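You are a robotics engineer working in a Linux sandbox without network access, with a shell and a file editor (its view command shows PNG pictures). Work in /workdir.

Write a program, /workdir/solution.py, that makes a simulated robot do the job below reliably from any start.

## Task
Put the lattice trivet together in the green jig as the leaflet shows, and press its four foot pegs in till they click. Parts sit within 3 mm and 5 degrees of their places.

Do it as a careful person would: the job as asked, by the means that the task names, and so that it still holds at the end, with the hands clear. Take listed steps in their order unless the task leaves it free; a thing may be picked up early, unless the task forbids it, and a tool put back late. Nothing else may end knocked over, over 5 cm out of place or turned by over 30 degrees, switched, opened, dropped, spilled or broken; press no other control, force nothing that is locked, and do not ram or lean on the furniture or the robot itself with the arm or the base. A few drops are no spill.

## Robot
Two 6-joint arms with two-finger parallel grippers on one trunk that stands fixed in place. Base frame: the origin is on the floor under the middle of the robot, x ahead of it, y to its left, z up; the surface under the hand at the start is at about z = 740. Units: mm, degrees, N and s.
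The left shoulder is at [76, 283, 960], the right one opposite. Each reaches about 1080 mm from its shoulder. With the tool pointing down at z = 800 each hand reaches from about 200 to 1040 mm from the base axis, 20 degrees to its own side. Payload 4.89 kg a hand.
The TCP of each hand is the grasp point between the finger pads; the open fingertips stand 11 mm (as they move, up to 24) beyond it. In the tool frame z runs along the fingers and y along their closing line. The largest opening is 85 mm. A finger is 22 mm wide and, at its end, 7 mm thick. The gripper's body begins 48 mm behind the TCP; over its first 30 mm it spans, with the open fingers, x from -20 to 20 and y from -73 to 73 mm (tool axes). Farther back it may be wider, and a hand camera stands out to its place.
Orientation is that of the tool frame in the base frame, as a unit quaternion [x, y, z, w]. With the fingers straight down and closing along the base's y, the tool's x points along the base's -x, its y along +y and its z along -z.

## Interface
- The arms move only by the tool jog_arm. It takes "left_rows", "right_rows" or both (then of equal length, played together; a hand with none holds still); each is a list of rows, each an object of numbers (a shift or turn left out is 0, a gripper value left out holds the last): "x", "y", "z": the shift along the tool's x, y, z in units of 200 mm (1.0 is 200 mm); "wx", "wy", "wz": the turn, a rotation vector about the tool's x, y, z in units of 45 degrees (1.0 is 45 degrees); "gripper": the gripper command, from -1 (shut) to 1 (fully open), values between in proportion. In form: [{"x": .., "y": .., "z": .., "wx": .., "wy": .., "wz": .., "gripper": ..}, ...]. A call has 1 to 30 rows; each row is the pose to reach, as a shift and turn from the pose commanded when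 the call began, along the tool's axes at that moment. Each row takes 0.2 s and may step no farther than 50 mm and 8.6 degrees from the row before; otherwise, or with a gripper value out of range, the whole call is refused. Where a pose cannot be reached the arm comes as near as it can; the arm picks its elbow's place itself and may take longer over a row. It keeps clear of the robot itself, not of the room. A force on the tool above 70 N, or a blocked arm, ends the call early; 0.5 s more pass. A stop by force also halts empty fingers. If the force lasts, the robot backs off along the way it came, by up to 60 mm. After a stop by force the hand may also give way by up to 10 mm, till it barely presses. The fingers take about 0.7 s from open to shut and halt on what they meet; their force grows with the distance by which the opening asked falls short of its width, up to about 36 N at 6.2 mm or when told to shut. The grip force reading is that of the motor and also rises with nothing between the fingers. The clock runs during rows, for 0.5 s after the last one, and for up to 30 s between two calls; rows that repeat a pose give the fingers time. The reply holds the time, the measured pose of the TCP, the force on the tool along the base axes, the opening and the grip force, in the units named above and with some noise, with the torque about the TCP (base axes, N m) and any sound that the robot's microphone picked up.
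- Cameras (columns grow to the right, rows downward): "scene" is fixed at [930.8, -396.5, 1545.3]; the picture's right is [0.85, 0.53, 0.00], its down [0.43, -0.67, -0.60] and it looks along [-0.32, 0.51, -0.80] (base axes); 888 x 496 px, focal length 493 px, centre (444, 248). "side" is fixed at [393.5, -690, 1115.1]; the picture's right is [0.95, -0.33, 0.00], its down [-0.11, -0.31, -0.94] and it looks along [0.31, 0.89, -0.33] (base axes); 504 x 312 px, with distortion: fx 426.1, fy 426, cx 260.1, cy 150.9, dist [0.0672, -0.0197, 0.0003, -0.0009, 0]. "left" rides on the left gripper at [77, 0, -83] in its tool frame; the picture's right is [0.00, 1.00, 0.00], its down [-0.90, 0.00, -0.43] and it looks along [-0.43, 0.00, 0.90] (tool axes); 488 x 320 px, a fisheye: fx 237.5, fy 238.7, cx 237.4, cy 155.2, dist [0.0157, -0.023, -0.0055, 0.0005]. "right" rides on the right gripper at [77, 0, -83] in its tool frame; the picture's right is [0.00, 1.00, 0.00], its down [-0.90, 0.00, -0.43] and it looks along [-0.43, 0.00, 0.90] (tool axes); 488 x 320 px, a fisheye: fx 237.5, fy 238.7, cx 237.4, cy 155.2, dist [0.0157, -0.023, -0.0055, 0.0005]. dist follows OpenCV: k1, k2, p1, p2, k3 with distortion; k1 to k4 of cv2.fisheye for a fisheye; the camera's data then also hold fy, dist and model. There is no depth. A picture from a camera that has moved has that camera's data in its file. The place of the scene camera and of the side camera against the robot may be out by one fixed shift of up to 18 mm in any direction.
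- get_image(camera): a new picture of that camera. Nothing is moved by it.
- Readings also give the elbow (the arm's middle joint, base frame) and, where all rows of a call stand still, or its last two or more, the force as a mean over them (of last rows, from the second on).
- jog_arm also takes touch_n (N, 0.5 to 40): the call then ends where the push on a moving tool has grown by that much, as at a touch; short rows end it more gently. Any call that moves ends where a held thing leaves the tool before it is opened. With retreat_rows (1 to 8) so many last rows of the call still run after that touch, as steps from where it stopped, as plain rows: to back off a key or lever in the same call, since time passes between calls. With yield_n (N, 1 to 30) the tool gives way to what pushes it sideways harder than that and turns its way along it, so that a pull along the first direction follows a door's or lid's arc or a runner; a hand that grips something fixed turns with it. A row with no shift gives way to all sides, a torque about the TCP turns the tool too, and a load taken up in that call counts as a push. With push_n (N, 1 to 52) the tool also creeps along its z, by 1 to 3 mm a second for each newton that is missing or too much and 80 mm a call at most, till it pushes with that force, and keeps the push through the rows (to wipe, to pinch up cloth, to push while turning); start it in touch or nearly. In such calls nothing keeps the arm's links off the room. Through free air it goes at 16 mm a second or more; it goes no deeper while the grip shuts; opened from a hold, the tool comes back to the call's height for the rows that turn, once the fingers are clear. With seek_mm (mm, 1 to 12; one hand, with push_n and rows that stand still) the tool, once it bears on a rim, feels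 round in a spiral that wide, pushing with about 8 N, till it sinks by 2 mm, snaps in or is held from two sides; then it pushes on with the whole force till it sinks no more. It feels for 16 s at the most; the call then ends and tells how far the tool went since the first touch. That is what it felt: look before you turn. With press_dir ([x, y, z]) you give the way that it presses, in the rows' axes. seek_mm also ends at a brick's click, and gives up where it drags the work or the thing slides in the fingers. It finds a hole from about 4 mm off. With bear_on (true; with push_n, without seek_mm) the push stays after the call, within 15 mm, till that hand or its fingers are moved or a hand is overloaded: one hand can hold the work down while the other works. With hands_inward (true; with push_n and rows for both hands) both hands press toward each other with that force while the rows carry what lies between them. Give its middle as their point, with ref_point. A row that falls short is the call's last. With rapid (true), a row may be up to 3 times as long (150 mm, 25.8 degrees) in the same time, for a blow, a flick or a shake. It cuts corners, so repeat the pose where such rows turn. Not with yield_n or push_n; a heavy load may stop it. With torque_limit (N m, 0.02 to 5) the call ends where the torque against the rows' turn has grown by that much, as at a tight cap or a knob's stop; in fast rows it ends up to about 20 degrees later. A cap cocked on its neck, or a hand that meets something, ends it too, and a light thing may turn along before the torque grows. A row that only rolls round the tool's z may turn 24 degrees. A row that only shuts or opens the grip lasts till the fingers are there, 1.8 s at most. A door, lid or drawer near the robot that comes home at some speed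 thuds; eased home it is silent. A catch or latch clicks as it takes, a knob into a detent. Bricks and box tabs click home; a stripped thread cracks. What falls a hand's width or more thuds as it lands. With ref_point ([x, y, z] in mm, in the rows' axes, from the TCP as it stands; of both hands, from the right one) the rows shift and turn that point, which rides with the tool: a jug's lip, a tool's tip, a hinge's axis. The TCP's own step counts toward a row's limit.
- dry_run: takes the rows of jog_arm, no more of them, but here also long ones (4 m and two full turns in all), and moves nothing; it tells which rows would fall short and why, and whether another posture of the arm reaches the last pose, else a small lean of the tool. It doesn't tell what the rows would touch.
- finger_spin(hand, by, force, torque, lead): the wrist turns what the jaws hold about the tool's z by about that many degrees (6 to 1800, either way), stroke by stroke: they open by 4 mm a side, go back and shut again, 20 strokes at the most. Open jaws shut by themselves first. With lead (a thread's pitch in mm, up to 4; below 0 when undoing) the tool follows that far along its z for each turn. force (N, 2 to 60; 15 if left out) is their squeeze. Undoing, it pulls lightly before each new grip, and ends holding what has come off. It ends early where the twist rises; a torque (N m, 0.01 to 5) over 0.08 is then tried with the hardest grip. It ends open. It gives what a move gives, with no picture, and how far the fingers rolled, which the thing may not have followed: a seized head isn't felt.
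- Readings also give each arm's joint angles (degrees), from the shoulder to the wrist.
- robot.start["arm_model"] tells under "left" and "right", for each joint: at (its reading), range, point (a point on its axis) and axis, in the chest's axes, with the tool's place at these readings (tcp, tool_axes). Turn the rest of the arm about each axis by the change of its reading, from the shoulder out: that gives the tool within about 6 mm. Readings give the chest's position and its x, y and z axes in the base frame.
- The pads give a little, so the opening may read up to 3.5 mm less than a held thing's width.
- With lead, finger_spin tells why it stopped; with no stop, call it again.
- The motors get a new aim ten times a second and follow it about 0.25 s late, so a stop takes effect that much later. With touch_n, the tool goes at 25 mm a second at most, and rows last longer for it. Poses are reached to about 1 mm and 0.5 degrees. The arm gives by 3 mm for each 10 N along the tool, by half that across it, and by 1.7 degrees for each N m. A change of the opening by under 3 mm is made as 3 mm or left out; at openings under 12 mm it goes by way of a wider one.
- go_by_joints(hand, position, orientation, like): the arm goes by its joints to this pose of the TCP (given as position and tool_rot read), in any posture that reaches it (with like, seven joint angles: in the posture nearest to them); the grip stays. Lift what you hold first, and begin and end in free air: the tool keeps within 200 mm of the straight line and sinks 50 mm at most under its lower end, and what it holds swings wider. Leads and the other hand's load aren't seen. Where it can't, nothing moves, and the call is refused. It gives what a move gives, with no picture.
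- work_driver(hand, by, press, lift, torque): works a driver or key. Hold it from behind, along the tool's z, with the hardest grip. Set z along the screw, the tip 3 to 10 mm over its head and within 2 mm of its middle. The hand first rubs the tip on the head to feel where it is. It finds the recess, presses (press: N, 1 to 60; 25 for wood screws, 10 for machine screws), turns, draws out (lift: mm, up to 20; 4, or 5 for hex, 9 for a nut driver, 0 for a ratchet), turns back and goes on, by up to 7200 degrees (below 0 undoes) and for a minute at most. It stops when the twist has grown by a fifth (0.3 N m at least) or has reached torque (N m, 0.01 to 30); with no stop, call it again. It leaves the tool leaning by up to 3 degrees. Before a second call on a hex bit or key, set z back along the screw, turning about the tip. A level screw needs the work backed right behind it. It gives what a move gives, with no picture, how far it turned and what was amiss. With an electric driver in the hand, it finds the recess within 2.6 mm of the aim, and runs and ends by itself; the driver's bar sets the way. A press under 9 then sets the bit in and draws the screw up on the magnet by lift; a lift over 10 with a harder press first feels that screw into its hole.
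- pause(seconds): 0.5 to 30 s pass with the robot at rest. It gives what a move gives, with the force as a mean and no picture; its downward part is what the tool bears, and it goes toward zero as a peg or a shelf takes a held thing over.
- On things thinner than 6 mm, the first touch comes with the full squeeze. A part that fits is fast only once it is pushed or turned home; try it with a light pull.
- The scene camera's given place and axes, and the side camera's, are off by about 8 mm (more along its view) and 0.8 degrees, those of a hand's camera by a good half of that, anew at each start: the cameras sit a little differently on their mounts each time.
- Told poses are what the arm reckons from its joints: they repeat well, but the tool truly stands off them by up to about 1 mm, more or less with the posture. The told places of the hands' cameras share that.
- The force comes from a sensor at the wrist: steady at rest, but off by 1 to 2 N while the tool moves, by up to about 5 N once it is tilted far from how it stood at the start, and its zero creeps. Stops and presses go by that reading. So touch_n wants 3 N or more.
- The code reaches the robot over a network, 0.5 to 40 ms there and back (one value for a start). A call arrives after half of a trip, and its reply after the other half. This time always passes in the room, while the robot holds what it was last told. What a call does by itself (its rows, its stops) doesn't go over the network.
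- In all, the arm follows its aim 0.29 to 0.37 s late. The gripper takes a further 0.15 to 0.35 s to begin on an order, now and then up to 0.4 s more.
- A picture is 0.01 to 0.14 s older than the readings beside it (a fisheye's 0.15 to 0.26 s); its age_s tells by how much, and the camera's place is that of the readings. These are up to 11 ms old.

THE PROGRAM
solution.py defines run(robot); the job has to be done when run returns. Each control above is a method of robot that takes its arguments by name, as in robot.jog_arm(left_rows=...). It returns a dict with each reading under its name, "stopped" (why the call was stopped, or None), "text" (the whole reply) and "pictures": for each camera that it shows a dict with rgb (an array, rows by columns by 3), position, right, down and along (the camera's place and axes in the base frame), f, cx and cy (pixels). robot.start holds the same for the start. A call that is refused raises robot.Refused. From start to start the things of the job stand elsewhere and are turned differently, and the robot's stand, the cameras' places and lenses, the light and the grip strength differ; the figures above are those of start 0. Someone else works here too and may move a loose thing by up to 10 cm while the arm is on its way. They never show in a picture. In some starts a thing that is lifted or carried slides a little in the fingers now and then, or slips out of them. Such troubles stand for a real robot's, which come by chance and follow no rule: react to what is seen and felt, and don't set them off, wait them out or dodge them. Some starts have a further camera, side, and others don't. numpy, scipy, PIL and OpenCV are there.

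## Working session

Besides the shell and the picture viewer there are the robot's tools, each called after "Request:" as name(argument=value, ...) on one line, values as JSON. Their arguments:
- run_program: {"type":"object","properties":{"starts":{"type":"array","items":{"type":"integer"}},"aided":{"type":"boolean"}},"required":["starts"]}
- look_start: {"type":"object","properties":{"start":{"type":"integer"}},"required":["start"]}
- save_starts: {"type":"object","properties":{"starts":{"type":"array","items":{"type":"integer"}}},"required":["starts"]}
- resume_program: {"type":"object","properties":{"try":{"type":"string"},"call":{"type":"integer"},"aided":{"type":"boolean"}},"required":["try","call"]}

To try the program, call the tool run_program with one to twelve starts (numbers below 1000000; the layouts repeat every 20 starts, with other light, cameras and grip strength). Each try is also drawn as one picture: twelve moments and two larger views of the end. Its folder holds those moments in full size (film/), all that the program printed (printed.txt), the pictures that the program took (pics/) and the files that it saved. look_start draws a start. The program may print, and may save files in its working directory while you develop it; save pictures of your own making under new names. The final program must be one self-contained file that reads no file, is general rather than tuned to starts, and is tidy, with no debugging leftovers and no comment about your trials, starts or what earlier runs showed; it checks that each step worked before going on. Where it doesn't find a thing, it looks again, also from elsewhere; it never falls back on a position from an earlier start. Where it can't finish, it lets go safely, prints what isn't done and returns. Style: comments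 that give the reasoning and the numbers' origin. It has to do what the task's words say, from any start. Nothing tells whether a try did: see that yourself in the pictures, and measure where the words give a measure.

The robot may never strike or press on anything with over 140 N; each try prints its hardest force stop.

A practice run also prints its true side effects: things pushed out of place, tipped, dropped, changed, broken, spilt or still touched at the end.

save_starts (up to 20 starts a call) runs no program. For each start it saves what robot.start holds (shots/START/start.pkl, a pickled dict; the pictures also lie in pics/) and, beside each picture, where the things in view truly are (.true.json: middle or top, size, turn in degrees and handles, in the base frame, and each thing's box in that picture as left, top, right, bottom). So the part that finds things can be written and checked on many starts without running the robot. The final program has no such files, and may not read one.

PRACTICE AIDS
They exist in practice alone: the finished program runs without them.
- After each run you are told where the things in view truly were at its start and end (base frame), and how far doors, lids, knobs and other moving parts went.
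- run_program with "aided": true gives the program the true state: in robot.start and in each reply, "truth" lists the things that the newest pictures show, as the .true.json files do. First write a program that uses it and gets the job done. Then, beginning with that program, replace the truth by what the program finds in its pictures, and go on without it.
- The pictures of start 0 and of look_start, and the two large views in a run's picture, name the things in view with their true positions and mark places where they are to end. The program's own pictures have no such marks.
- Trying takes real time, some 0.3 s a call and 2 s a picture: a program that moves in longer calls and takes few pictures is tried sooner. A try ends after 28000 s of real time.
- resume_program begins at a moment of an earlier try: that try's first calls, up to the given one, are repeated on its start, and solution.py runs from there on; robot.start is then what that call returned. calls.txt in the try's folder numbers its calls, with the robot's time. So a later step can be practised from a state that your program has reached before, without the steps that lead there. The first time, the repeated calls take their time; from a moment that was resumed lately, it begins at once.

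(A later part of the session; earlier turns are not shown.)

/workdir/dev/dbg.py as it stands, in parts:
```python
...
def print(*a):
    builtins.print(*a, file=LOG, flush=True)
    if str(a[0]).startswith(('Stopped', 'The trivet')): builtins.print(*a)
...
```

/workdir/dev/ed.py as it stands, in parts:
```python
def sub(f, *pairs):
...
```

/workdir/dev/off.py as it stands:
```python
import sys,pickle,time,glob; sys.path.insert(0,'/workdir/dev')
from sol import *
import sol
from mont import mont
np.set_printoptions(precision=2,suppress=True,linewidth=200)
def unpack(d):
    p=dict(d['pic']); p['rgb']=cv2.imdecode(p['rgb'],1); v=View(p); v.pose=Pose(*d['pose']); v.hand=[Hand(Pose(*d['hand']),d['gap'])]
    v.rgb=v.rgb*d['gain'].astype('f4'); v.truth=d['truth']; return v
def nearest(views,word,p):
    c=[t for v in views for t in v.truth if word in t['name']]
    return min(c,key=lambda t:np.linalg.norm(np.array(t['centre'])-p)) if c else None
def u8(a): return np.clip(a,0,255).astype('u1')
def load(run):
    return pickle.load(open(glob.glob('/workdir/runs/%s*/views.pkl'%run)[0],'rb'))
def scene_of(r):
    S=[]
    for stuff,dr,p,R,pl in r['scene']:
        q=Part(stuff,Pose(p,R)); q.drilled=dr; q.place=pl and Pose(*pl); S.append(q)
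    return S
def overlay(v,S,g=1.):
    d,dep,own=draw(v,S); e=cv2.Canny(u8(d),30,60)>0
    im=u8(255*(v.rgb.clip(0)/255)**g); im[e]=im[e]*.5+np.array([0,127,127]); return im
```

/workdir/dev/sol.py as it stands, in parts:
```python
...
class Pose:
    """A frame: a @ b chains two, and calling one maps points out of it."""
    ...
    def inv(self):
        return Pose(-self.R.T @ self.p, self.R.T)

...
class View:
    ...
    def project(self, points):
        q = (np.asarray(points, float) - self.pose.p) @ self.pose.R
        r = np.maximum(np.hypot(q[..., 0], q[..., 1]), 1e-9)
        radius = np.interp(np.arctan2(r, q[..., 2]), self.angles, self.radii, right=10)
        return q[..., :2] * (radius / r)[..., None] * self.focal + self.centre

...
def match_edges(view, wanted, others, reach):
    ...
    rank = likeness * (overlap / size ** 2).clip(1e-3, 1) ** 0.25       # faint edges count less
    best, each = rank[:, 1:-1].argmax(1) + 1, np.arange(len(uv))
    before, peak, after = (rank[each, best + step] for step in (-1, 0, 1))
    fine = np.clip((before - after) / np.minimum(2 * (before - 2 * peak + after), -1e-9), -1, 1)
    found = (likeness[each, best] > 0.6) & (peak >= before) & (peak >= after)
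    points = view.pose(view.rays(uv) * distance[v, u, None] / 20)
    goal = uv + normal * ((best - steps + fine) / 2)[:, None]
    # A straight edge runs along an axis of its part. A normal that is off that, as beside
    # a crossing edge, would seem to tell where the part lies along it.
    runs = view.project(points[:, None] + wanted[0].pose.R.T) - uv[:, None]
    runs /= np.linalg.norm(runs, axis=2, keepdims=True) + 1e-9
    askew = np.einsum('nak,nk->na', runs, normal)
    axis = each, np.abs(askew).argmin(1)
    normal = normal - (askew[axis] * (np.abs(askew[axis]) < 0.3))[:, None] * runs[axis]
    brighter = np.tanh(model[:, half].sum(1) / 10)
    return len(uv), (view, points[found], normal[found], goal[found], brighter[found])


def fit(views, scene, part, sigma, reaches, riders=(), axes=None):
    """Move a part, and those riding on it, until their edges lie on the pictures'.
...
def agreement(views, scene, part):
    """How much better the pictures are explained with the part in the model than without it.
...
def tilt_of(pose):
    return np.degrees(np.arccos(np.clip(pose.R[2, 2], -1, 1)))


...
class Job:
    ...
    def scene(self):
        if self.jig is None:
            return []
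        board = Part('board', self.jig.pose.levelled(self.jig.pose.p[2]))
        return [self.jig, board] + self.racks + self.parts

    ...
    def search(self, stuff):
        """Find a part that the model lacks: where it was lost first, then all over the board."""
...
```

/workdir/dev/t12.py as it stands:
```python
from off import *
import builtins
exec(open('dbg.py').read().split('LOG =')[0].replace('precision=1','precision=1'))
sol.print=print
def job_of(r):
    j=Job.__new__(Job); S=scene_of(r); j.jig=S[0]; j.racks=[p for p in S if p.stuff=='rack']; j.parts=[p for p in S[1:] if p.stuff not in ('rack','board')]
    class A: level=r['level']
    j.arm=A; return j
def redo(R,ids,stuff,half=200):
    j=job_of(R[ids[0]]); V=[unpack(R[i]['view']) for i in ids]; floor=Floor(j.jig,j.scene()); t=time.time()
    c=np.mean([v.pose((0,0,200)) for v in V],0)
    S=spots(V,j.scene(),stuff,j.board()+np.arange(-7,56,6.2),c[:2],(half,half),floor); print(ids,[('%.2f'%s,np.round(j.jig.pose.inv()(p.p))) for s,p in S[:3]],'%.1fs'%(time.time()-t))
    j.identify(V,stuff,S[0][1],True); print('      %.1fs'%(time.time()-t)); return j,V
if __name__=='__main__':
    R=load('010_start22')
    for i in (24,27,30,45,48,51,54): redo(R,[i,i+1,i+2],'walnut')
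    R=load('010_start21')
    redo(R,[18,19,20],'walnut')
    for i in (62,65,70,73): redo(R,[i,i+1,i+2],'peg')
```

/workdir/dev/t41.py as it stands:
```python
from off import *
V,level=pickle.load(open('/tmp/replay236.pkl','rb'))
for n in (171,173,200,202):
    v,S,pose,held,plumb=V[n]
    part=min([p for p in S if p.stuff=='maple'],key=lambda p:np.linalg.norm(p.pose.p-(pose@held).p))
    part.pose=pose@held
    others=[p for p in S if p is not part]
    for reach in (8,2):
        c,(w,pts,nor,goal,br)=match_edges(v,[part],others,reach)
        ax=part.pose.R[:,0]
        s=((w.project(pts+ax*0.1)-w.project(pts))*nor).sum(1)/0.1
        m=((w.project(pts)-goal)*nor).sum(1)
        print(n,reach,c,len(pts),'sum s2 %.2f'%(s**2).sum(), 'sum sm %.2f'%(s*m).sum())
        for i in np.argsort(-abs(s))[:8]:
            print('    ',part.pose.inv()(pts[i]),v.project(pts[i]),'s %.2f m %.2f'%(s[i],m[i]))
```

```bash
cd /workdir/dev; for f in cbench.py lbench.py picks.py dbg.py; do echo "#### $f"; cat $f; done; cat ed.py
```

```text
#### cbench.py
# second, closer look at slats: spots in the new area, then identify
from t12 import *
import re,os,multiprocessing as mp
sol.print=lambda *a:None
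def episodes():
    for d in sorted(glob.glob('/workdir/runs/01[2-9]_start*')+glob.glob('/workdir/runs/0[23][0-9]_start*')):
        if not os.path.exists(d+'/views.pkl') or not os.path.exists(d+'/log.txt'): continue
        L=open(d+'/log.txt').read().split('\n')
        for i,l in enumerate(L):
            if l.startswith('    identify') and 'peg' not in l and L[i-1].startswith('    spots'):
                k=i-2; ids=[]
                while '[view' in L[k]: ids.insert(0,int(re.search(r'\d+',L[k]).group())); k-=1
                if ids and L[k].startswith('    spots'):
                    m=re.search(r"\('([\d.]+)', array\(\[(.*?)\]",L[k])
                    if m and float(m.group(1))>.4: yield d,ids,l.split()[1],np.array(m.group(2).split(','),float)
def one(e):
    d,ids,stuff,at=e; R=pickle.load(open(d+'/views.pkl','rb')); j=job_of(R[ids[0]]); j.lost=[]; V=[unpack(R[i]['view']) for i in ids]
    if not V[0].truth or abs(at[0])>200: return None
    floor=Floor(j.jig,j.scene()); p=j.jig.pose(at); t=nearest(V,stuff+' slat',p)
    S=spots(V,j.scene(),stuff,j.board()+np.arange(-7,56,6.2),p[:2],(140,140),floor); n=len(j.parts)
    got={}; fb=sol.fit_best
    def spy(views,scene,part,*a,**k):
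        s=fb(views,scene,part,*a,**k); got.update(s=s,part=part); return s
    sol.fit_best=spy; j.identify(V,stuff,S[0][1],True); sol.fit_best=fb
    q=got['part']
    return '%s %s spot %.2f off %s | ok %s s %.2f err %s tilt %.0f/%s'%(d[14:],stuff,S[0][0],np.round(S[0][1].inv()(t['centre'])),len(j.parts)>n,got['s'],np.round(q.pose.p-t['centre'],1),tilt_of(q.pose),t.get('tilt'))
if __name__=='__main__':
    cv2.setNumThreads(1)
    with mp.Pool(2) as P:
        for o in P.imap(one,list(episodes()),1):
            if o: print(o,flush=True)
#### lbench.py
from ebench import *
def one(e):
    j,V=prep(e); v=V[len(V)//2]; out=[]
    T=[t for r in e['recs'] for t in r['view']['truth']]
    def err(p):
        me=p.pose.p-(p.pose.R[:,2]*8.5 if p.stuff=='peg' else 0); c=[np.linalg.norm((me-t['centre'])[:2]) for t in T if p.stuff in t['name']]
        return min(c+[999])
    L=[(p,p.pose,err(p)) for p in j.parts if not p.place]
    j.check_loose([v])
    for p,b,e0 in L:
        if p in j.lost: out.append(('gone',e['name'],p.stuff,round(e0,1)))
        elif p.pose is not b: out.append(('moved',e['name'],p.stuff,round(e0,1),round(err(p),1)))
        elif 4<e0<40: out.append(('stale',e['name'],p.stuff,round(e0,1)))
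    return out
if __name__=='__main__':
    cv2.setNumThreads(1)
    with mp.Pool(2) as P: out=sum(P.map(one,E,1),[])
    for k in ('gone','moved','stale'):
        s=[o[1:] for o in out if o[0]==k]; print(k,len(s),' '.join('%s/%s/%s'%(o[0].replace('_start','-'),o[1][0],'>'.join(map(str,o[2:]))) for o in s[:60]))
#### picks.py
# collect pick views: /tmp/picks.pkl
from t12 import *
import re,os
out=[]
for d in sorted(glob.glob('/workdir/runs/01[3-8]_start*')):
    if not os.path.exists(d+'/views.pkl'): continue
    R=pickle.load(open(d+'/views.pkl','rb')); kind=None; view=None; n=0
    for l in open(d+'/log.txt'):
        m=re.search(r'\[view (\d+)\]',l)
        if m: view=int(m.group(1))
        if l.startswith('=='): kind=[k for k in('walnut','maple','peg') if k in l][0]
        m=re.match(r'\s+pick (-?\d+)/(\d+) .*\] (\d\.\d\d) @\[([^\]]*)\].*err \[([^\]]*)\]',l)
        if m:
            e=np.linalg.norm(np.array(m.group(5).split(),float))
            if '018_start150' in d and int(m.group(1))<0:
                n+=1
                if n>2: continue
            out.append(dict(name=os.path.basename(d)+':%d'%view,stuff=kind,rec=R[view],at=np.array(m.group(4).split(),float),err=e,ratio=int(m.group(1))/max(int(m.group(2)),1),support=float(m.group(3))))
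pickle.dump(out,open('/tmp/picks.pkl','wb')); print(len(out))
#### dbg.py


import pickle, builtins
np.set_printoptions(precision=1, suppress=True, linewidth=200)
def pack(v):
    p = dict(v.picture); p['rgb'] = cv2.imencode('.png', np.asarray(p['rgb'], np.uint8))[1]
    return dict(pic=p, pose=(v.pose.p, v.pose.R), hand=(v.hand[0].pose.p, v.hand[0].pose.R), gap=v.gap, truth=v.truth, gain=v.rgb.mean((0, 1)) / np.asarray(v.picture['rgb']).mean((0, 1)))
def say(self, part, views):
    c = [t for v in views for t in (v.truth or []) if part.stuff in t['name']]
    me = part.pose.p - (part.pose.R[:, 2] * 8.5 if part.stuff == 'peg' else 0)
    out = '@%s tilt %.0f' % (np.round(self.jig.pose.inv()(me)), tilt_of(part.pose))
    if c:
        t = min(c, key=lambda t: np.linalg.norm(t['centre'] - me))
        out += ' err %s tt %s' % (me - t['centre'], t.get('tilt'))
    return out
Job.say = say
LOG = open('log.txt', 'w'); VIEWS = []
def print(*a):
    builtins.print(*a, file=LOG, flush=True)
    if str(a[0]).startswith(('Stopped', 'The trivet')): builtins.print(*a)
_look = Job.look
def look(self):
    v = _look(self); a = self.arm
    VIEWS.append(dict(view=pack(v), side=a.side, level=getattr(a, 'level', None), load=self.parts.index(a.load) if a.load else None, held=a.load and (a.held.p, a.held.R),
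                      scene=[(p.stuff, p.drilled, p.pose.p, p.pose.R, p.place and (p.place.p, p.place.R)) for p in self.scene()]))
    print('        [view %d]' % (len(VIEWS) - 1))
    return v
Job.look = look
_run = run
def run(robot):
    try: _run(robot)
    finally: pickle.dump(VIEWS, open('views.pkl', 'wb'))
def sub(f, *pairs):
    f='/workdir/src/'+f; s=open(f).read()
    for a,b in zip(pairs[::2],pairs[1::2]):
        if isinstance(a,tuple):
            assert s.count(a[0])==1,(f,a,s.count(a[0])); i=s.index(a[0]); j=s.index(a[1],i) if a[1] else len(s); s=s[:i]+b+s[j:]
        else:
            assert s.count(a)==1,(f,a,s.count(a)); s=s.replace(a,b)
    open(f,'w').write(s)
```

```bash
cd /workdir/dev; cp sol.py sol_old.py; python3 - <<'EOF'
from ed import sub
sub('b_vision.py', """    # a crossing edge, would seem to tell where the part lies along it.
    runs = view.project(points[:, None] + wanted[0].pose.R.T) - uv[:, None]
    runs /= np.linalg.norm(runs, axis=2, keepdims=True) + 1e-9
    askew = np.einsum('nak,nk->na', runs, normal)
    axis = each, np.abs(askew).argmin(1)
    normal = normal - (askew[axis] * (np.abs(askew[axis]) < 0.3))[:, None] * runs[axis]
""", """    # a crossing edge, would seem to tell where the part lies along it. Of the axes that
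    # pass within 17 degrees of the edge, the least foreshortened one is the likeliest.
    runs = view.project(points[:, None] + wanted[0].pose.R.T) - uv[:, None]
    length = np.linalg.norm(runs, axis=2) + 1e-9
    askew = np.einsum('nak,nk->na', runs, normal) / length
    passes = np.abs(askew) < 0.3
    axis = each, (length * passes).argmax(1)
    normal = normal - (askew * passes / length)[axis][:, None] * runs[axis]
""")
EOF
cat ../src/[a-z]_*.py > sol.py; OMP_NUM_THREADS=1 python3 t41.py | grep -v '^  '
cat > hbench.py <<'EOF'
# held parts: old and new edge normals; lengthwise error against the truth, drift over refits
from t12 import *
import sol_old, os, multiprocessing as mp
def runs():
    return [d for d in sorted(glob.glob('/workdir/runs/01[2-9]_start*')+glob.glob('/workdir/runs/0[23][0-9]_start*')) if os.path.exists(d+'/views.pkl')]
def one(d):
    R=pickle.load(open(d+'/views.pkl','rb')); out=[]; last=None
    for i,r in enumerate(R):
        first = r['load'] is not None and last!=r['load']; last=r['load']
        if not first or not r['view']['truth']: continue
        j=job_of(r); v=unpack(r['view']); part=j.parts[r['load']]
        if part.stuff=='peg' or part.stuff=='walnut' and i%2: continue
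        tool=Pose(*r['view']['hand']); p0=tool@Pose(*r['held'])
        t=nearest([v],part.stuff+' slat',p0.p)
        if t is None or np.linalg.norm(t['centre']-p0.p)>6: continue
        row=[d[14:],i,part.stuff,(p0.p-t['centre'])@tool.R[:,:2]]
        for m in (sol_old,sol):
            part.pose=p0; e=[]
            for k in range(2):
                s=m.fit([v],j.scene(),part,(3,1,0,.3,0,.5),(8,4,2),axes=tool.R); e.append((part.pose.p-t['centre'])@tool.R[:,:2])
            row+= [e[0],e[1],s]
        out.append(row)
    return out
if __name__=='__main__':
    cv2.setNumThreads(1)
    with mp.Pool(2) as P: out=sum(P.map(one,runs(),1),[])
    pickle.dump(out,open('/tmp/hb.pkl','wb'))
    for stuff in('walnut','maple'):
        o=[r for r in out if r[2]==stuff]; print(stuff,len(o))
        for name,k in(('grasp',3),('old1',4),('old2',5),('new1',7),('new2',8)):
            e=np.array([r[k] for r in o]); print('  ',name,'rms',np.sqrt((e**2).mean(0)),'p95',np.percentile(abs(e),95,axis=0),'max',abs(e).max(0))
        for name,a,b in(('old',4,5),('new',7,8)):
            e=np.array([r[b]-r[a] for r in o]); print('   drift',name,np.sqrt((e**2).mean(0)),abs(e).max(0))
        print('   support',np.mean([r[6] for r in o]),np.mean([r[9] for r in o]))
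EOF
time OMP_NUM_THREADS=1 timeout 560 python3 hbench.py
```

```text
171 8 412 412 sum s2 1.57 sum sm -4.82
171 2 412 355 sum s2 1.57 sum sm -4.81
173 8 420 420 sum s2 2.03 sum sm 1.25
173 2 420 420 sum s2 2.03 sum sm 1.25
200 8 408 408 sum s2 1.54 sum sm 5.15
200 2 408 405 sum s2 1.54 sum sm 5.14
202 8 412 412 sum s2 1.88 sum sm -0.47
202 2 412 412 sum s2 1.88 sum sm -0.47
walnut 195
   grasp rms [0.5 0.4] p95 [0.9 0.8] max [1.5 1. ]
   old1 rms [0.5 0.4] p95 [1.  0.8] max [1.5 1.2]
   old2 rms [0.5 0.5] p95 [1.  0.8] max [1.5 1.2]
   new1 rms [0.5 0.4] p95 [1.  0.8] max [1.5 1.2]
   new2 rms [0.5 0.5] p95 [1.  0.8] max [1.5 1.2]
   drift old [0. 0.] [0.1 0.1]
   drift new [0. 0.] [0.1 0.1]
   support 0.702035299418711 0.7023730747831433
maple 421
   grasp rms [0.7 0.5] p95 [1.1 0.9] max [5.7 1.5]
   old1 rms [0.7 0.5] p95 [1.2 1. ] max [6.8 1.7]
   old2 rms [0.7 0.5] p95 [1.2 1. ] max [6.8 1.7]
   new1 rms [0.7 0.5] p95 [1.2 1. ] max [6.8 1.7]
   new2 rms [0.8 0.5] p95 [1.2 1. ] max [6.8 1.7]
   drift old [0.1 0. ] [1.3 0.4]
   drift new [0.2 0. ] [2.7 0.4]
   support 0.941731444432344 0.9414569397369545
real	3m56.564s
user	7m26.508s
sys	0m2.042s
```

```bash
cd /workdir/dev; OMP_NUM_THREADS=1 python3 t41.py | head -9;  OMP_NUM_THREADS=1 python3 t41.py | sed -n 37,45p
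```

```text
171 8 412 412 sum s2 1.57 sum sm -4.82
     [26.5  -9.07 10.52] [208. 262.] s 0.27 m -0.64
     [27.23 -9.12 10.63] [208. 263.] s 0.27 m -0.74
     [28.1  -8.65 10.59] [209. 264.] s 0.26 m -0.71
     [28.95 -8.71 10.62] [209. 265.] s 0.26 m -0.70
     [29.83 -8.78 10.62] [209. 266.] s 0.25 m -0.70
     [30.8  -8.85 10.56] [209. 267.] s 0.25 m -0.70
     [31.61 -8.91 10.63] [209. 268.] s 0.25 m -0.74
     [32.54 -8.97 10.62] [209. 269.] s 0.25 m -0.74
200 8 408 408 sum s2 1.54 sum sm 5.15
     [-26.5    9.07  10.52] [208. 262.] s -0.27 m -0.71
     [-27.23   9.12  10.63] [208. 263.] s -0.27 m -0.82
     [-28.1    8.65  10.59] [209. 264.] s -0.26 m -0.82
     [-28.95   8.71  10.62] [209. 265.] s -0.26 m -0.81
     [-29.83   8.78  10.62] [209. 266.] s -0.25 m -0.76
     [-30.8    8.85  10.56] [209. 267.] s -0.25 m -0.70
     [-31.61   8.91  10.63] [209. 268.] s -0.25 m -0.72
     [-32.54   8.97  10.62] [209. 269.] s -0.25 m -0.76
```

```bash
cd /workdir; cat src/a_model.py
```

```text
"""Put the lattice trivet together in its jig and press the four foot pegs in.

The leaflet's order: drilled walnut slats into the outer grooves, notches up;
plain walnut slats into the inner ones; plain maple slats across the inner
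notches, notches down; drilled maple slats across the outer ones; a peg into
each corner.

The parts fit with about 0.5 mm to spare on a side, less than the arms and the
cameras are true to. So the program keeps a model of the kit, draws it as a
hand camera should see it, and shifts each part until its edges lie on those in
the picture. A held part and its place are measured in the same picture, where
the camera's error cancels. Touch then tells whether the part went in.

Units are mm, degrees and N.
"""
import copy
import functools
import itertools

import cv2
import numpy as np
from scipy.optimize import least_squares
from scipy.spatial.transform import Rotation


# ------------------------------------------------------------------ geometry

def turn(x=0.0, y=0.0, z=0.0):
    """The matrix of a rotation vector."""
    return cv2.Rodrigues(np.radians([x, y, z]))[0]


def turn_of(matrix):
    """The rotation vector of a matrix."""
    return Rotation.from_matrix(matrix).as_rotvec(degrees=True)


def wrap(angle, period=360):
    return (angle + period / 2) % period - period / 2


class Pose:
    """A frame: a @ b chains two, and calling one maps points out of it."""

    def __init__(self, p=(0, 0, 0), R=np.eye(3)):
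        self.p, self.R = np.array(p, float), np.array(R, float)

    def __matmul__(self, other):
        return Pose(self(other.p), self.R @ other.R)

    def __call__(self, points):
        return np.asarray(points, float) @ self.R.T + self.p

    def inv(self):
        return Pose(-self.R.T @ self.p, self.R.T)

    def vector(self):
        return np.r_[self.p, turn_of(self.R)]

    def nudged(self, vector):
        """Shifted and turned along its own axes."""
        return self @ Pose(vector[:3], turn(*vector[3:]))

    def turned(self, x=0.0, y=0.0, z=0.0):
        return self @ Pose(R=turn(x, y, z))

    def raised(self, dz):
        return Pose(self.p + (0, 0, dz), self.R)

    def backed(self, far):
        """A tool's pose, drawn back along its fingers."""
        return self @ Pose((0, 0, -far))

    def yaw(self):
        return np.degrees(np.arctan2(self.R[1, 0], self.R[0, 0]))

    def levelled(self, z):
        """Upright, with the same heading, at height z."""
        return Pose((*self.p[:2], z), turn(z=self.yaw()))


DOWN = np.diag([-1.0, 1.0, -1.0])       # fingers down, camera toward the robot


def attitude(yaw=0.0, lean=0.0, roll=0.0):
    """A tool's orientation. A lean above 0 lowers the camera's side."""
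    return turn(z=yaw) @ turn(roll, -lean) @ DOWN


def angles_of(R):
    """The yaw, lean and roll that `attitude` takes to give R."""
    q = Rotation.from_matrix(R @ DOWN).as_quat()
    yaw = wrap(2 * np.degrees(np.arctan2(q[2], q[3])))
    tilt = turn_of(turn(z=-yaw) @ R @ DOWN)
    return np.array([yaw, -tilt[1], tilt[0]])


def between(a, b, shares):
    """Tool poses from a to b. The yaw never passes 180, where the wrist ends."""
    first, last = angles_of(a.R), angles_of(b.R)
    return [Pose(a.p + t * (b.p - a.p), attitude(*(first + t * (last - first))))
            for t in shares]


def grid(*axes):
    return np.array(list(itertools.product(*axes)), float)


# ------------------------------------------------------------------- the kit
# Sizes are those of the kit's parts, measured in close pictures of them.

PITCH = 46.0                                    # from one groove or notch to the next
LINES = PITCH * np.array([-1.5, -0.5, 0.5, 1.5])
LENGTH, WIDTH, HEIGHT = 180.0, 18.0, 20.0       # a slat
NOTCH, HOLE = 19.2, 4.5                         # notch's width, hole's radius
JIG, JIG_HEIGHT = 197.6, 13.0
GROOVE_LENGTH, GROOVE_WIDTH, GROOVE_DEPTH = 181.0, 18.9, 4.7
HEAD, HEAD_HEIGHT = 7.8, 12.0                   # a peg's head: radius, height
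STEM, STEM_LENGTH = 4.0, 17.0
BOARD_X, BOARD_Y = (-118, 202), (-390, 390)     # the kit's board, from the jig
BOARD_HEIGHT, RACK_HEIGHT = 19.0, 14.0
LEAFLET = 220.0                                 # its foot stands just beyond this x
RACKED = 23.0                                   # a racked peg's head over the board
TABLE = 740.0                                   # roughly; the task gives it

# Places in the jig's frame, whose origin is the middle of its top. A slat's
# origin is its middle, with x along it; a peg's is the middle of its head.
SLAT_Z = HEIGHT / 2 - GROOVE_DEPTH
PEG_Z = SLAT_Z + HEIGHT / 2 + HEAD_HEIGHT / 2
STEPS = (
    [('walnut', abs(x) > PITCH, Pose((x, 0, SLAT_Z), turn(z=90))) for x in LINES[[0, 3, 1, 2]]]
    + [('maple', abs(y) > PITCH, Pose((0, y, SLAT_Z))) for y in LINES[[2, 1, 3, 0]]]
    + [('peg', False, Pose((x, y, PEG_Z))) for y in LINES[[0, 3]] for x in LINES[[3, 0]]])

# How far above its seat each kind of part first meets the rim of its place,
# and from how far above it the place surely guides it.
ENTRY = {'walnut': GROOVE_DEPTH, 'maple': HEIGHT, 'peg': STEM_LENGTH}
GUIDED = {'walnut': 3, 'maple': 5, 'peg': 11}

# The colour of a top face, and how bright a side face is beside it. A slat's sides are lit
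# by the board, which makes them redder.
COLOURS = {'board': ((165, 138, 102), 0.6),
           'jig': ((80, 122, 96), 0.3),
           'walnut': ((76, 53, 44), (0.47, 0.4, 0.35)),
           'maple': ((235, 227, 198), (0.53, 0.47, 0.41)),
           'peg': ((130, 84, 38), 1.0),
           'rack': ((195, 168, 120), 0.55),
           'batten': ((195, 168, 120), 0.55),
           'hand': ((25, 25, 25), 1.0),
           'leaflet': ((200, 190, 180), 1.0)}


class Solid:
    """A box, or the upright cylinder in it. One that is only known roughly names its `mask`."""

    def __init__(self, x, y, z, cylinder=False, mask=None, holes=()):
        self.lo, self.hi = np.sort([x, y, z], axis=1).T.astype(float)
        self.cylinder, self.mask, self.holes = cylinder, mask, holes
        self.corners = grid(x, y, z)
        self.points = grid(*np.linspace(self.lo, self.hi, 4).T)


def both(half):
    return -half, half


def lands(length, cut):
    """What is left of a length between four cuts."""
    edges = np.ravel([LINES - cut / 2, LINES + cut / 2], 'F')
    return np.r_[-length / 2, edges, length / 2].reshape(-1, 2)


@functools.lru_cache(None)
def shape(stuff, drilled):
    if stuff == 'jig':
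        whole, top = both(JIG / 2), (-GROOVE_DEPTH, 0)
        solids = [Solid(whole, whole, (-JIG_HEIGHT, -GROOVE_DEPTH))]
        solids += [Solid(x, y, top)
                   for x, y in itertools.product(lands(GROOVE_LENGTH, GROOVE_WIDTH), repeat=2)]
        for side in both(1):
            rim = side * GROOVE_LENGTH / 2, side * JIG / 2
            solids += [Solid(whole, rim, top), Solid(rim, whole, top)]
            # The jig has 1.2 mm of play between four battens, so they say nothing of its place.
            batten, low = (side * 100, side * 112), (-JIG_HEIGHT, -5)
            solids += [Solid(batten, both(70), low, mask='batten'),
                       Solid(both(70), batten, low, mask='batten')]
        return solids
    if stuff == 'board':                        # in the jig's frame
        table = -JIG_HEIGHT - BOARD_HEIGHT
        # The leaflet is as pale as maple and pictures every part: mask whatever lies that way.
        return [Solid(BOARD_X, BOARD_Y, (table, -JIG_HEIGHT)),
                Solid((LEAFLET, 1000), both(600), (table - 1, table), mask='leaflet')]
    if stuff == 'rack':                         # the piece of it round one peg
        return [Solid(both(12), both(25), (-RACK_HEIGHT, 0))]
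    if stuff == 'peg':                          # both its ends are bevelled
        top, tip = HEAD_HEIGHT / 2, -HEAD_HEIGHT / 2 - STEM_LENGTH
        return [Solid(both(r), both(r), z, cylinder=True) for r, z in (
            (HEAD - 1.3, (top - 1, top)), (HEAD - 0.6, (top - 2, top - 1)), (HEAD, (-top, top - 2)),
            (STEM, (tip + 3, -top)), (STEM - 1.5, (tip, tip + 3)))]
    notched = HEIGHT / 2 if stuff == 'walnut' else -HEIGHT / 2
    spine = Solid(both(LENGTH / 2), both(WIDTH / 2), (-notched, 0),
                  holes=LINES[[0, 3]] if drilled else ())
    return [spine] + [Solid(x, both(WIDTH / 2), (0, notched)) for x in lands(LENGTH, NOTCH)]


class Part:
    """A thing of the model. `place` is its pose in the jig, once it is seated."""

    def __init__(self, stuff, pose):
        self.stuff, self.pose, self.place = stuff, pose, None
        self.drilled, self.holes_seen = False, 0.0      # the verdict, and the evidence for it
        self.found_twice = False                        # a search showed it where it was before

    @property
    def solids(self):
        return shape(self.stuff, self.drilled)

    @property
    def name(self):
        return name_of(self.stuff, self.drilled)

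    def outline(self):
        """Points round the part, in its own frame, no more than 10 mm apart."""
        if self.stuff != 'peg':
            return grid(np.linspace(*both(LENGTH / 2), 19), both(WIDTH / 2), both(HEIGHT / 2))
        ring = np.array([turn(z=a)[:, 0] for a in range(0, 360, 30)])
        top = HEAD_HEIGHT / 2
        return np.vstack([ring * r + (0, 0, z)
                          for r, z in ((HEAD, top), (HEAD, -top), (STEM, -top - STEM_LENGTH))])


def name_of(stuff, drilled):
    if stuff == 'peg':
        return 'foot peg'
    return f"{'drilled' if drilled else 'plain'} {stuff} slat"


# ------------------------------------------------------------------ the hand

FINGER, FINGER_THICKNESS = 22.0, 7.5


def tip_of(gap):
    """How far the fingertips stand beyond the TCP: they swing back as they open."""
    return float(np.interp(gap, [20, 45, 65, 85], [24, 22.5, 18, 11]))


class Hand:
    """The gripper as its own camera sees it, with a margin."""

    stuff = 'hand'

    def __init__(self, pose, gap):
        self.pose, tip, half = pose, tip_of(gap), gap / 2
        self.solids = [Solid(both(30), both(45), (-90, -48), mask='hand')]
        for x, y, z in ((11, (half, half + 7.5), (tip - 38, tip)),
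                        (9, (half + 5, half + 16), (tip - 40, tip - 8)),
                        (14, (half + 1, half + 30), (tip - 55, tip - 33)),
                        (20, (half * 0.6, half + 20), (-70, tip - 50)),
                        (14, (half + 15, half * 0.4 + 58), (-70, tip - 45))):
            self.solids += [Solid(both(x), side * np.array(y), z, mask='hand') for side in both(1)]


@functools.lru_cache(None)
def hand_points(gap):
    """Where the hand would touch something first, in the tool's frame."""
    tip, half = tip_of(gap), gap / 2
    across = np.linspace(*both(FINGER / 2), 5)
    pads = half, half + FINGER_THICKNESS
    one_side = np.vstack([
        grid(across, pads, (tip, tip - 10, tip - 20)),
        grid(across, [half + 15], [tip - 25]),                      # finger's back
        grid((-14, 0, 14), [half + 30], [tip - 42]),                # its joint
        grid((-20, 0, 20), [half * 0.3 + 60], (-60, -80)),          # the knuckle
        grid((-38, 0, 38), (0, 38), (-95, -150)),                   # the body
        grid((-58,), (0, 20), (-83,)),                              # the box on its back
        [(x, y, z) for x, z in ((77, -79), (99, -90)) for y in (0, 14)]])       # the camera
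    return np.vstack([one_side, one_side * (1, -1, 1)])
```

```bash
cd /workdir/dev; python3 - <<'EOF'
from ed import sub
sub('b_vision.py', "pass within 17 degrees of the edge, the least foreshortened one is the likeliest.", "pass within 17 degrees of the edge, the part's longest is the likeliest.",
"""    length = np.linalg.norm(runs, axis=2) + 1e-9
    askew = np.einsum('nak,nk->na', runs, normal) / length
    passes = np.abs(askew) < 0.3
    axis = each, (length * passes).argmax(1)
    normal = normal - (askew * passes / length)[axis][:, None] * runs[axis]
""","""    runs /= np.linalg.norm(runs, axis=2, keepdims=True) + 1e-9
    askew = np.einsum('nak,nk->na', runs, normal)
    passes = np.abs(askew) < 0.3
    extent = np.ptp(np.vstack([solid.corners for solid in wanted[0].solids]), axis=0)
    axis = each, (extent * passes).argmax(1)
    normal = normal - (askew * passes)[axis][:, None] * runs[axis]
""")
EOF
cat ../src/[a-z]_*.py > sol.py; OMP_NUM_THREADS=1 python3 t41.py | grep -v '^  '; time OMP_NUM_THREADS=1 timeout 560 python3 hbench.py
```

```text
171 8 412 412 sum s2 0.03 sum sm 0.25
171 2 412 355 sum s2 0.03 sum sm 0.24
173 8 420 420 sum s2 0.02 sum sm -0.03
173 2 420 420 sum s2 0.02 sum sm -0.03
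200 8 408 408 sum s2 0.03 sum sm 0.34
200 2 408 405 sum s2 0.03 sum sm 0.32
202 8 412 412 sum s2 0.00 sum sm 0.02
202 2 412 412 sum s2 0.00 sum sm 0.01
walnut 195
   grasp rms [0.5 0.4] p95 [0.9 0.8] max [1.5 1. ]
   old1 rms [0.5 0.4] p95 [1.  0.8] max [1.5 1.2]
   old2 rms [0.5 0.5] p95 [1.  0.8] max [1.5 1.2]
   new1 rms [0.5 0.4] p95 [1.  0.8] max [1.5 1.2]
   new2 rms [0.5 0.5] p95 [1.  0.8] max [1.5 1.2]
   drift old [0. 0.] [0.1 0.1]
   drift new [0. 0.] [0.1 0.1]
   support 0.702035299418711 0.7023429916202785
maple 421
   grasp rms [0.7 0.5] p95 [1.1 0.9] max [5.7 1.5]
   old1 rms [0.7 0.5] p95 [1.2 1. ] max [6.8 1.7]
   old2 rms [0.7 0.5] p95 [1.2 1. ] max [6.8 1.7]
   new1 rms [0.7 0.5] p95 [1.1 1. ] max [6.8 1.7]
   new2 rms [0.7 0.5] p95 [1.2 1. ] max [6.8 1.7]
   drift old [0.1 0. ] [1.3 0.4]
   drift new [0.1 0. ] [1.3 0.4]
   support 0.941731444432344 0.9414699705633361
real	3m8.051s
user	5m59.004s
sys	0m1.880s
```

```bash
cd /workdir/dev; cat > pbench.py <<'EOF'
# pick views of slats: how much better does a lengthwise shift explain the picture?
from t12 import *
import re,os,multiprocessing as mp
def runs():
    return [d for d in sorted(glob.glob('/workdir/runs/01[3-9]_start*')+glob.glob('/workdir/runs/0[23][0-9]_start*')) if os.path.exists(d+'/views.pkl') and os.path.exists(d+'/log.txt')]
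def scan(v,S,part):
    p0=part.pose; out=[]
    for dx in range(-100,101,20):
        part.pose=p0@Pose((dx,0,0)); out.append(agreement([v],S,part))
    part.pose=p0; return np.array(out)
def one(d):
    R=pickle.load(open(d+'/views.pkl','rb')); kind=view=None; out=[]; rng=np.random.default_rng(len(R))
    for l in open(d+'/log.txt'):
        m=re.search(r'\[view (\d+)\]',l)
        if m: view=int(m.group(1))
        if l.startswith('=='): kind=[k for k in('walnut','maple','peg') if k in l][0]
        m=re.match(r'\s+pick (-?\d+)/(\d+) .*\] (\d\.\d\d) @\[([^\]]*)\].*err \[([^\]]*)\]',l)
        if not m or kind=='peg' or view>=len(R) or rng.random()>.45: continue
        j=job_of(R[view]); v=unpack(R[view]['view']); at=j.jig.pose(np.array(m.group(4).split(),float))
        part=min([p for p in j.parts if p.stuff==kind],key=lambda p:np.linalg.norm(p.pose.p-at)); S=j.scene()
        s=fit([v],S,part,(6,6,0,0,0,3),(10,4,2),axes=np.eye(3)); t=nearest([v],kind+' slat',part.pose.p)
        out.append((d[14:],view,kind,s,part.pose.inv()(t['centre']),tilt_of(part.pose),scan(v,S,part)))
    return out
if __name__=='__main__':
    cv2.setNumThreads(1)
    with mp.Pool(2) as P: out=sum(P.map(one,runs(),1),[])
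    pickle.dump(out,open('/tmp/pb.pkl','wb')); print(len(out))
EOF
time OMP_NUM_THREADS=1 timeout 570 python3 pbench.py
```

```text
450
real	1m27.947s
user	2m46.770s
sys	0m1.468s
```

```bash
cd /workdir/dev; cat > t42.py <<'EOF'
from pbench import *
O=pickle.load(open('/tmp/pb.pkl','rb'))
ok=[o for o in O if np.linalg.norm(o[4])<5]; bad=[o for o in O if np.linalg.norm(o[4])>=5]
for kind in('walnut','maple'):
    A=np.array([o[6][:,0]/max(o[6][5,1],1) for o in ok if o[2]==kind]); print(kind,len(A))
    print('  ratio pct',np.percentile(A[:,5],[0,1,5,25,50,75,100]))
    G=A-A[:,5:6]
    for q in(100,99,95,50,5,0): print('  gain p%d'%q,np.percentile(G,q,axis=0))
for o in ok:
    A=o[6][:,0]/max(o[6][5,1],1)
    if (A-A[5]).max()>.01: print(o[:4],o[4],'%.0f'%o[5],A)
print('bad')
for o in bad: print(o[:4],o[4],'%.0f'%o[5],o[6][:,0]/max(o[6][5,1],1))
V,level=pickle.load(open('/tmp/replay233.pkl','rb')); v,S,pose,_,_=V[191]
part=min([p for p in S if p.stuff in('maple','walnut')],key=lambda p:np.linalg.norm(p.pose.p-pose.p))
s=fit([v],S,part,(6,6,0,0,0,3),(10,4,2),axes=np.eye(3)); A=scan(v,S,part); print(s,part.stuff,A[:,0]/A[5,1],A[:,1])
EOF
OMP_NUM_THREADS=1 python3 t42.py
```

```text
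walnut 187
  ratio pct [0.1 0.1 0.1 0.3 0.3 0.4 0.7]
  gain p100 [-0.  -0.1 -0.1 -0.  -0.   0.  -0.  -0.  -0.1 -0.1 -0.1]
  gain p99 [-0.1 -0.1 -0.1 -0.1 -0.1  0.  -0.  -0.  -0.1 -0.1 -0.1]
  gain p95 [-0.1 -0.1 -0.1 -0.1 -0.1  0.  -0.  -0.1 -0.1 -0.1 -0.1]
  gain p50 [-0.2 -0.1 -0.2 -0.1 -0.1  0.  -0.1 -0.1 -0.2 -0.2 -0.2]
  gain p5 [-0.4 -0.3 -0.3 -0.2 -0.2  0.  -0.2 -0.2 -0.3 -0.3 -0.4]
  gain p0 [-0.8 -0.7 -0.7 -0.4 -0.4  0.  -0.3 -0.3 -0.4 -0.4 -0.5]
maple 228
  ratio pct [0.1 0.1 0.3 0.4 0.5 0.6 1. ]
  gain p100 [-0.  -0.  -0.1 -0.  -0.   0.  -0.  -0.  -0.1 -0.1 -0.1]
  gain p99 [-0.1 -0.1 -0.1 -0.1 -0.   0.  -0.  -0.1 -0.1 -0.1 -0.1]
  gain p95 [-0.2 -0.1 -0.1 -0.1 -0.   0.  -0.1 -0.1 -0.1 -0.1 -0.2]
  gain p50 [-0.3 -0.3 -0.2 -0.2 -0.1  0.  -0.1 -0.2 -0.2 -0.3 -0.3]
  gain p5 [-0.5 -0.4 -0.4 -0.2 -0.3  0.  -0.3 -0.2 -0.4 -0.4 -0.5]
  gain p0 [-0.7 -0.6 -0.6 -0.4 -0.4  0.  -0.4 -0.3 -0.5 -0.5 -0.6]
bad
('013_start72', 59, 'maple', 0.6246575342465753) [-7.1 -2.7  4.6] 23 [0.1 0.2 0.2 0.3 0.3 0.3 0.3 0.3 0.3 0.3 0.2]
('013_start74', 56, 'maple', 0.8806366047745358) [8.3 0.6 1.5] 16 [0.1 0.2 0.3 0.3 0.4 0.5 0.5 0.4 0.3 0.3 0.3]
('013_start75', 49, 'maple', 0.7978260869565217) [10.8  0.7  0.2] 22 [0.1 0.2 0.2 0.3 0.3 0.4 0.5 0.4 0.3 0.3 0.3]
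('013_start78', 67, 'walnut', 0.3844444444444444) [ 6.5 -1.  -8.3] 170 [-0.   0.   0.1  0.2  0.2  0.2  0.2  0.2  0.2  0.1  0.1]
('013_start78', 71, 'walnut', 0.5619469026548672) [ 6.6 -1.2 -8.4] 169 [0.  0.1 0.1 0.2 0.2 0.2 0.2 0.2 0.2 0.1 0.1]
('013_start78', 72, 'walnut', 0.41541755888650966) [ 6.3 -1.1 -8.4] 169 [0.  0.1 0.1 0.2 0.2 0.2 0.2 0.2 0.2 0.1 0.1]
('013_start78', 77, 'walnut', 0.5960698689956332) [ 7.9 -1.  -8.9] 165 [0.  0.1 0.1 0.2 0.2 0.2 0.2 0.2 0.2 0.1 0.1]
('013_start78', 118, 'walnut', 0.11182795698924732) [14.8  1.1 -4. ] 175 [-0.1 -0.1 -0.   0.   0.   0.1  0.1  0.   0.   0.   0. ]
('013_start78', 132, 'walnut', 0.583864118895966) [ 7.4 -2.1 -8.4] 162 [0.  0.  0.1 0.1 0.2 0.2 0.2 0.2 0.2 0.1 0.1]
('013_start78', 138, 'walnut', 0.5319148936170213) [ 7.9 -1.4 -9.5] 160 [-0.   0.   0.1  0.1  0.2  0.2  0.2  0.2  0.2  0.1  0.1]
('013_start78', 146, 'walnut', 0.5417558886509636) [17.9 -1.  -8.9] 160 [-0.1 -0.   0.   0.1  0.1  0.2  0.2  0.2  0.1  0.1  0.1]
('013_start82', 85, 'walnut', 0.41681901279707495) [18.5  0.6 -0.3] 90 [-0.1 -0.   0.   0.   0.1  0.1  0.2  0.1  0.1  0.1  0. ]
('013_start82', 89, 'walnut', 0.2702702702702703) [11.2  0.  -1.8] 0 [0.1 0.1 0.1 0.1 0.1 0.2 0.2 0.2 0.2 0.1 0.1]
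('013_start82', 93, 'walnut', 0.2177650429799427) [10.6 -0.5  0.2] 4 [0.  0.1 0.1 0.1 0.1 0.2 0.2 0.2 0.2 0.2 0.1]
('013_start83', 39, 'maple', 0.03413654618473896) [ 1.5  7.1 -1.1] 31 [0.  0.  0.1 0.1 0.1 0.2 0.2 0.1 0.1 0.1 0.1]
('016_start112', 90, 'maple', 0.524451939291737) [28.2 -0.2 -2.2] 0 [0.2 0.2 0.2 0.2 0.2 0.3 0.3 0.3 0.3 0.2 0.2]
('017_start126', 74, 'maple', 0.7426160337552743) [25.9  0.1  1.2] 33 [0.2 0.3 0.4 0.4 0.5 0.6 0.7 0.6 0.5 0.4 0.2]
('017_start129', 73, 'maple', 0.8882235528942116) [-0.8  1.5 -6.8] 11 [0.2 0.3 0.4 0.4 0.5 0.6 0.5 0.4 0.3 0.3 0.2]
('017_start133', 54, 'maple', 0.45454545454545453) [ 0.8 -3.   5.8] 12 [0.4 0.5 0.5 0.6 0.6 0.7 0.6 0.6 0.5 0.4 0.3]
('018_start144', 26, 'walnut', 0.00927643784786642) [-2.4 95.8 -1.6] 0 [-0.3 -0.3 -0.4 -0.4 -0.5 -0.5 -0.6 -0.6 -0.5 -0.5 -0.4]
('018_start149', 99, 'maple', 0.5057283142389526) [46.3 -0.2 -0.2] 180 [-0.2 -0.1 -0.1 -0.1 -0.2 -0.1 -0.1  0.1  0.   0.  -0. ]
('019_start150', 81, 'maple', 0.03915171288743882) [14.7 67.1 -0.5] 0 [-0.3 -0.4 -0.5 -0.5 -0.6 -0.7 -0.6 -0.6 -0.5 -0.5 -0.4]
('019_start155', 73, 'maple', 0.045364891518737675) [ 5.9 64.9 -0.2] 0 [-0.3 -0.4 -0.5 -0.5 -0.6 -0.7 -0.7 -0.6 -0.6 -0.5 -0.4]
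('028_start1092', 32, 'maple', 0.0162748643761302) [  0.4 -56.8  -0.7] 0 [-0.4 -0.5 -0.6 -0.6 -0.7 -0.7 -0.7 -0.6 -0.6 -0.5 -0.4]
('032_start220', 17, 'walnut', 0.2187902187902188) [56.9 -1.7 -0.5] 0 [-0.1 -0.  -0.   0.1  0.1  0.1  0.2  0.2  0.2  0.1  0.1]
('032_start220', 53, 'maple', 0.018302828618968387) [-43.6  78.3  -0.9] 0 [-0.5 -0.5 -0.6 -0.7 -0.7 -0.7 -0.6 -0.6 -0.5 -0.4 -0.3]
('032_start222', 20, 'walnut', 0.04613297150610583) [ 29.1 -44.5  -0. ] 0 [-0.4 -0.4 -0.5 -0.5 -0.5 -0.5 -0.5 -0.5 -0.4 -0.4 -0.3]
('032_start222', 32, 'walnut', 0.0) [13.2 59.8 -0. ] 0 [-0.4 -0.4 -0.4 -0.4 -0.5 -0.5 -0.5 -0.4 -0.4 -0.4 -0.3]
('032_start222', 50, 'maple', 0.01949317738791423) [-22.4 -77.3  -0.2] 0 [-0.3 -0.3 -0.4 -0.5 -0.6 -0.7 -0.7 -0.7 -0.6 -0.5 -0.5]
('032_start223', 41, 'maple', 0.03359683794466403) [-20.5 -49.7   0.3] 0 [-0.5 -0.6 -0.7 -0.7 -0.8 -0.8 -0.7 -0.6 -0.5 -0.5 -0.4]
('032_start225', 56, 'maple', 0.017857142857142856) [  0.2 -55.4   0.2] 0 [-0.3 -0.4 -0.5 -0.6 -0.6 -0.7 -0.7 -0.7 -0.6 -0.5 -0.5]
('032_start226', 20, 'walnut', 0.05235602094240838) [ 4.4 38.6 -0.6] 0 [-0.3 -0.4 -0.3 -0.3 -0.4 -0.5 -0.5 -0.5 -0.4 -0.4 -0.3]
('032_start226', 38, 'maple', 0.12839506172839507) [-93.7 -23.1  -0.4] 0 [-0.2 -0.3 -0.4 -0.5 -0.5 -0.6 -0.6 -0.6 -0.6 -0.5 -0.5]
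('032_start227', 17, 'walnut', 0.02033492822966507) [99.7 29.8 -0.7] 0 [-0.2 -0.3 -0.3 -0.3 -0.3 -0.4 -0.4 -0.4 -0.4 -0.3 -0.3]
('032_start227', 34, 'walnut', 0.057692307692307696) [-45.6  46.2  -0.7] 0 [-0.2 -0.3 -0.3 -0.4 -0.4 -0.5 -0.5 -0.4 -0.4 -0.4 -0.3]
0.7295719844357976 maple [-0.2 -0.1  0.   0.1  0.2  0.3  0.4  0.4  0.5  0.5  0.4] [1159.6 1400.3 1652.1 1899.9 2142.7 2421.9 2404.7 2230.6 2031.2 1803.5 1540.3]
```

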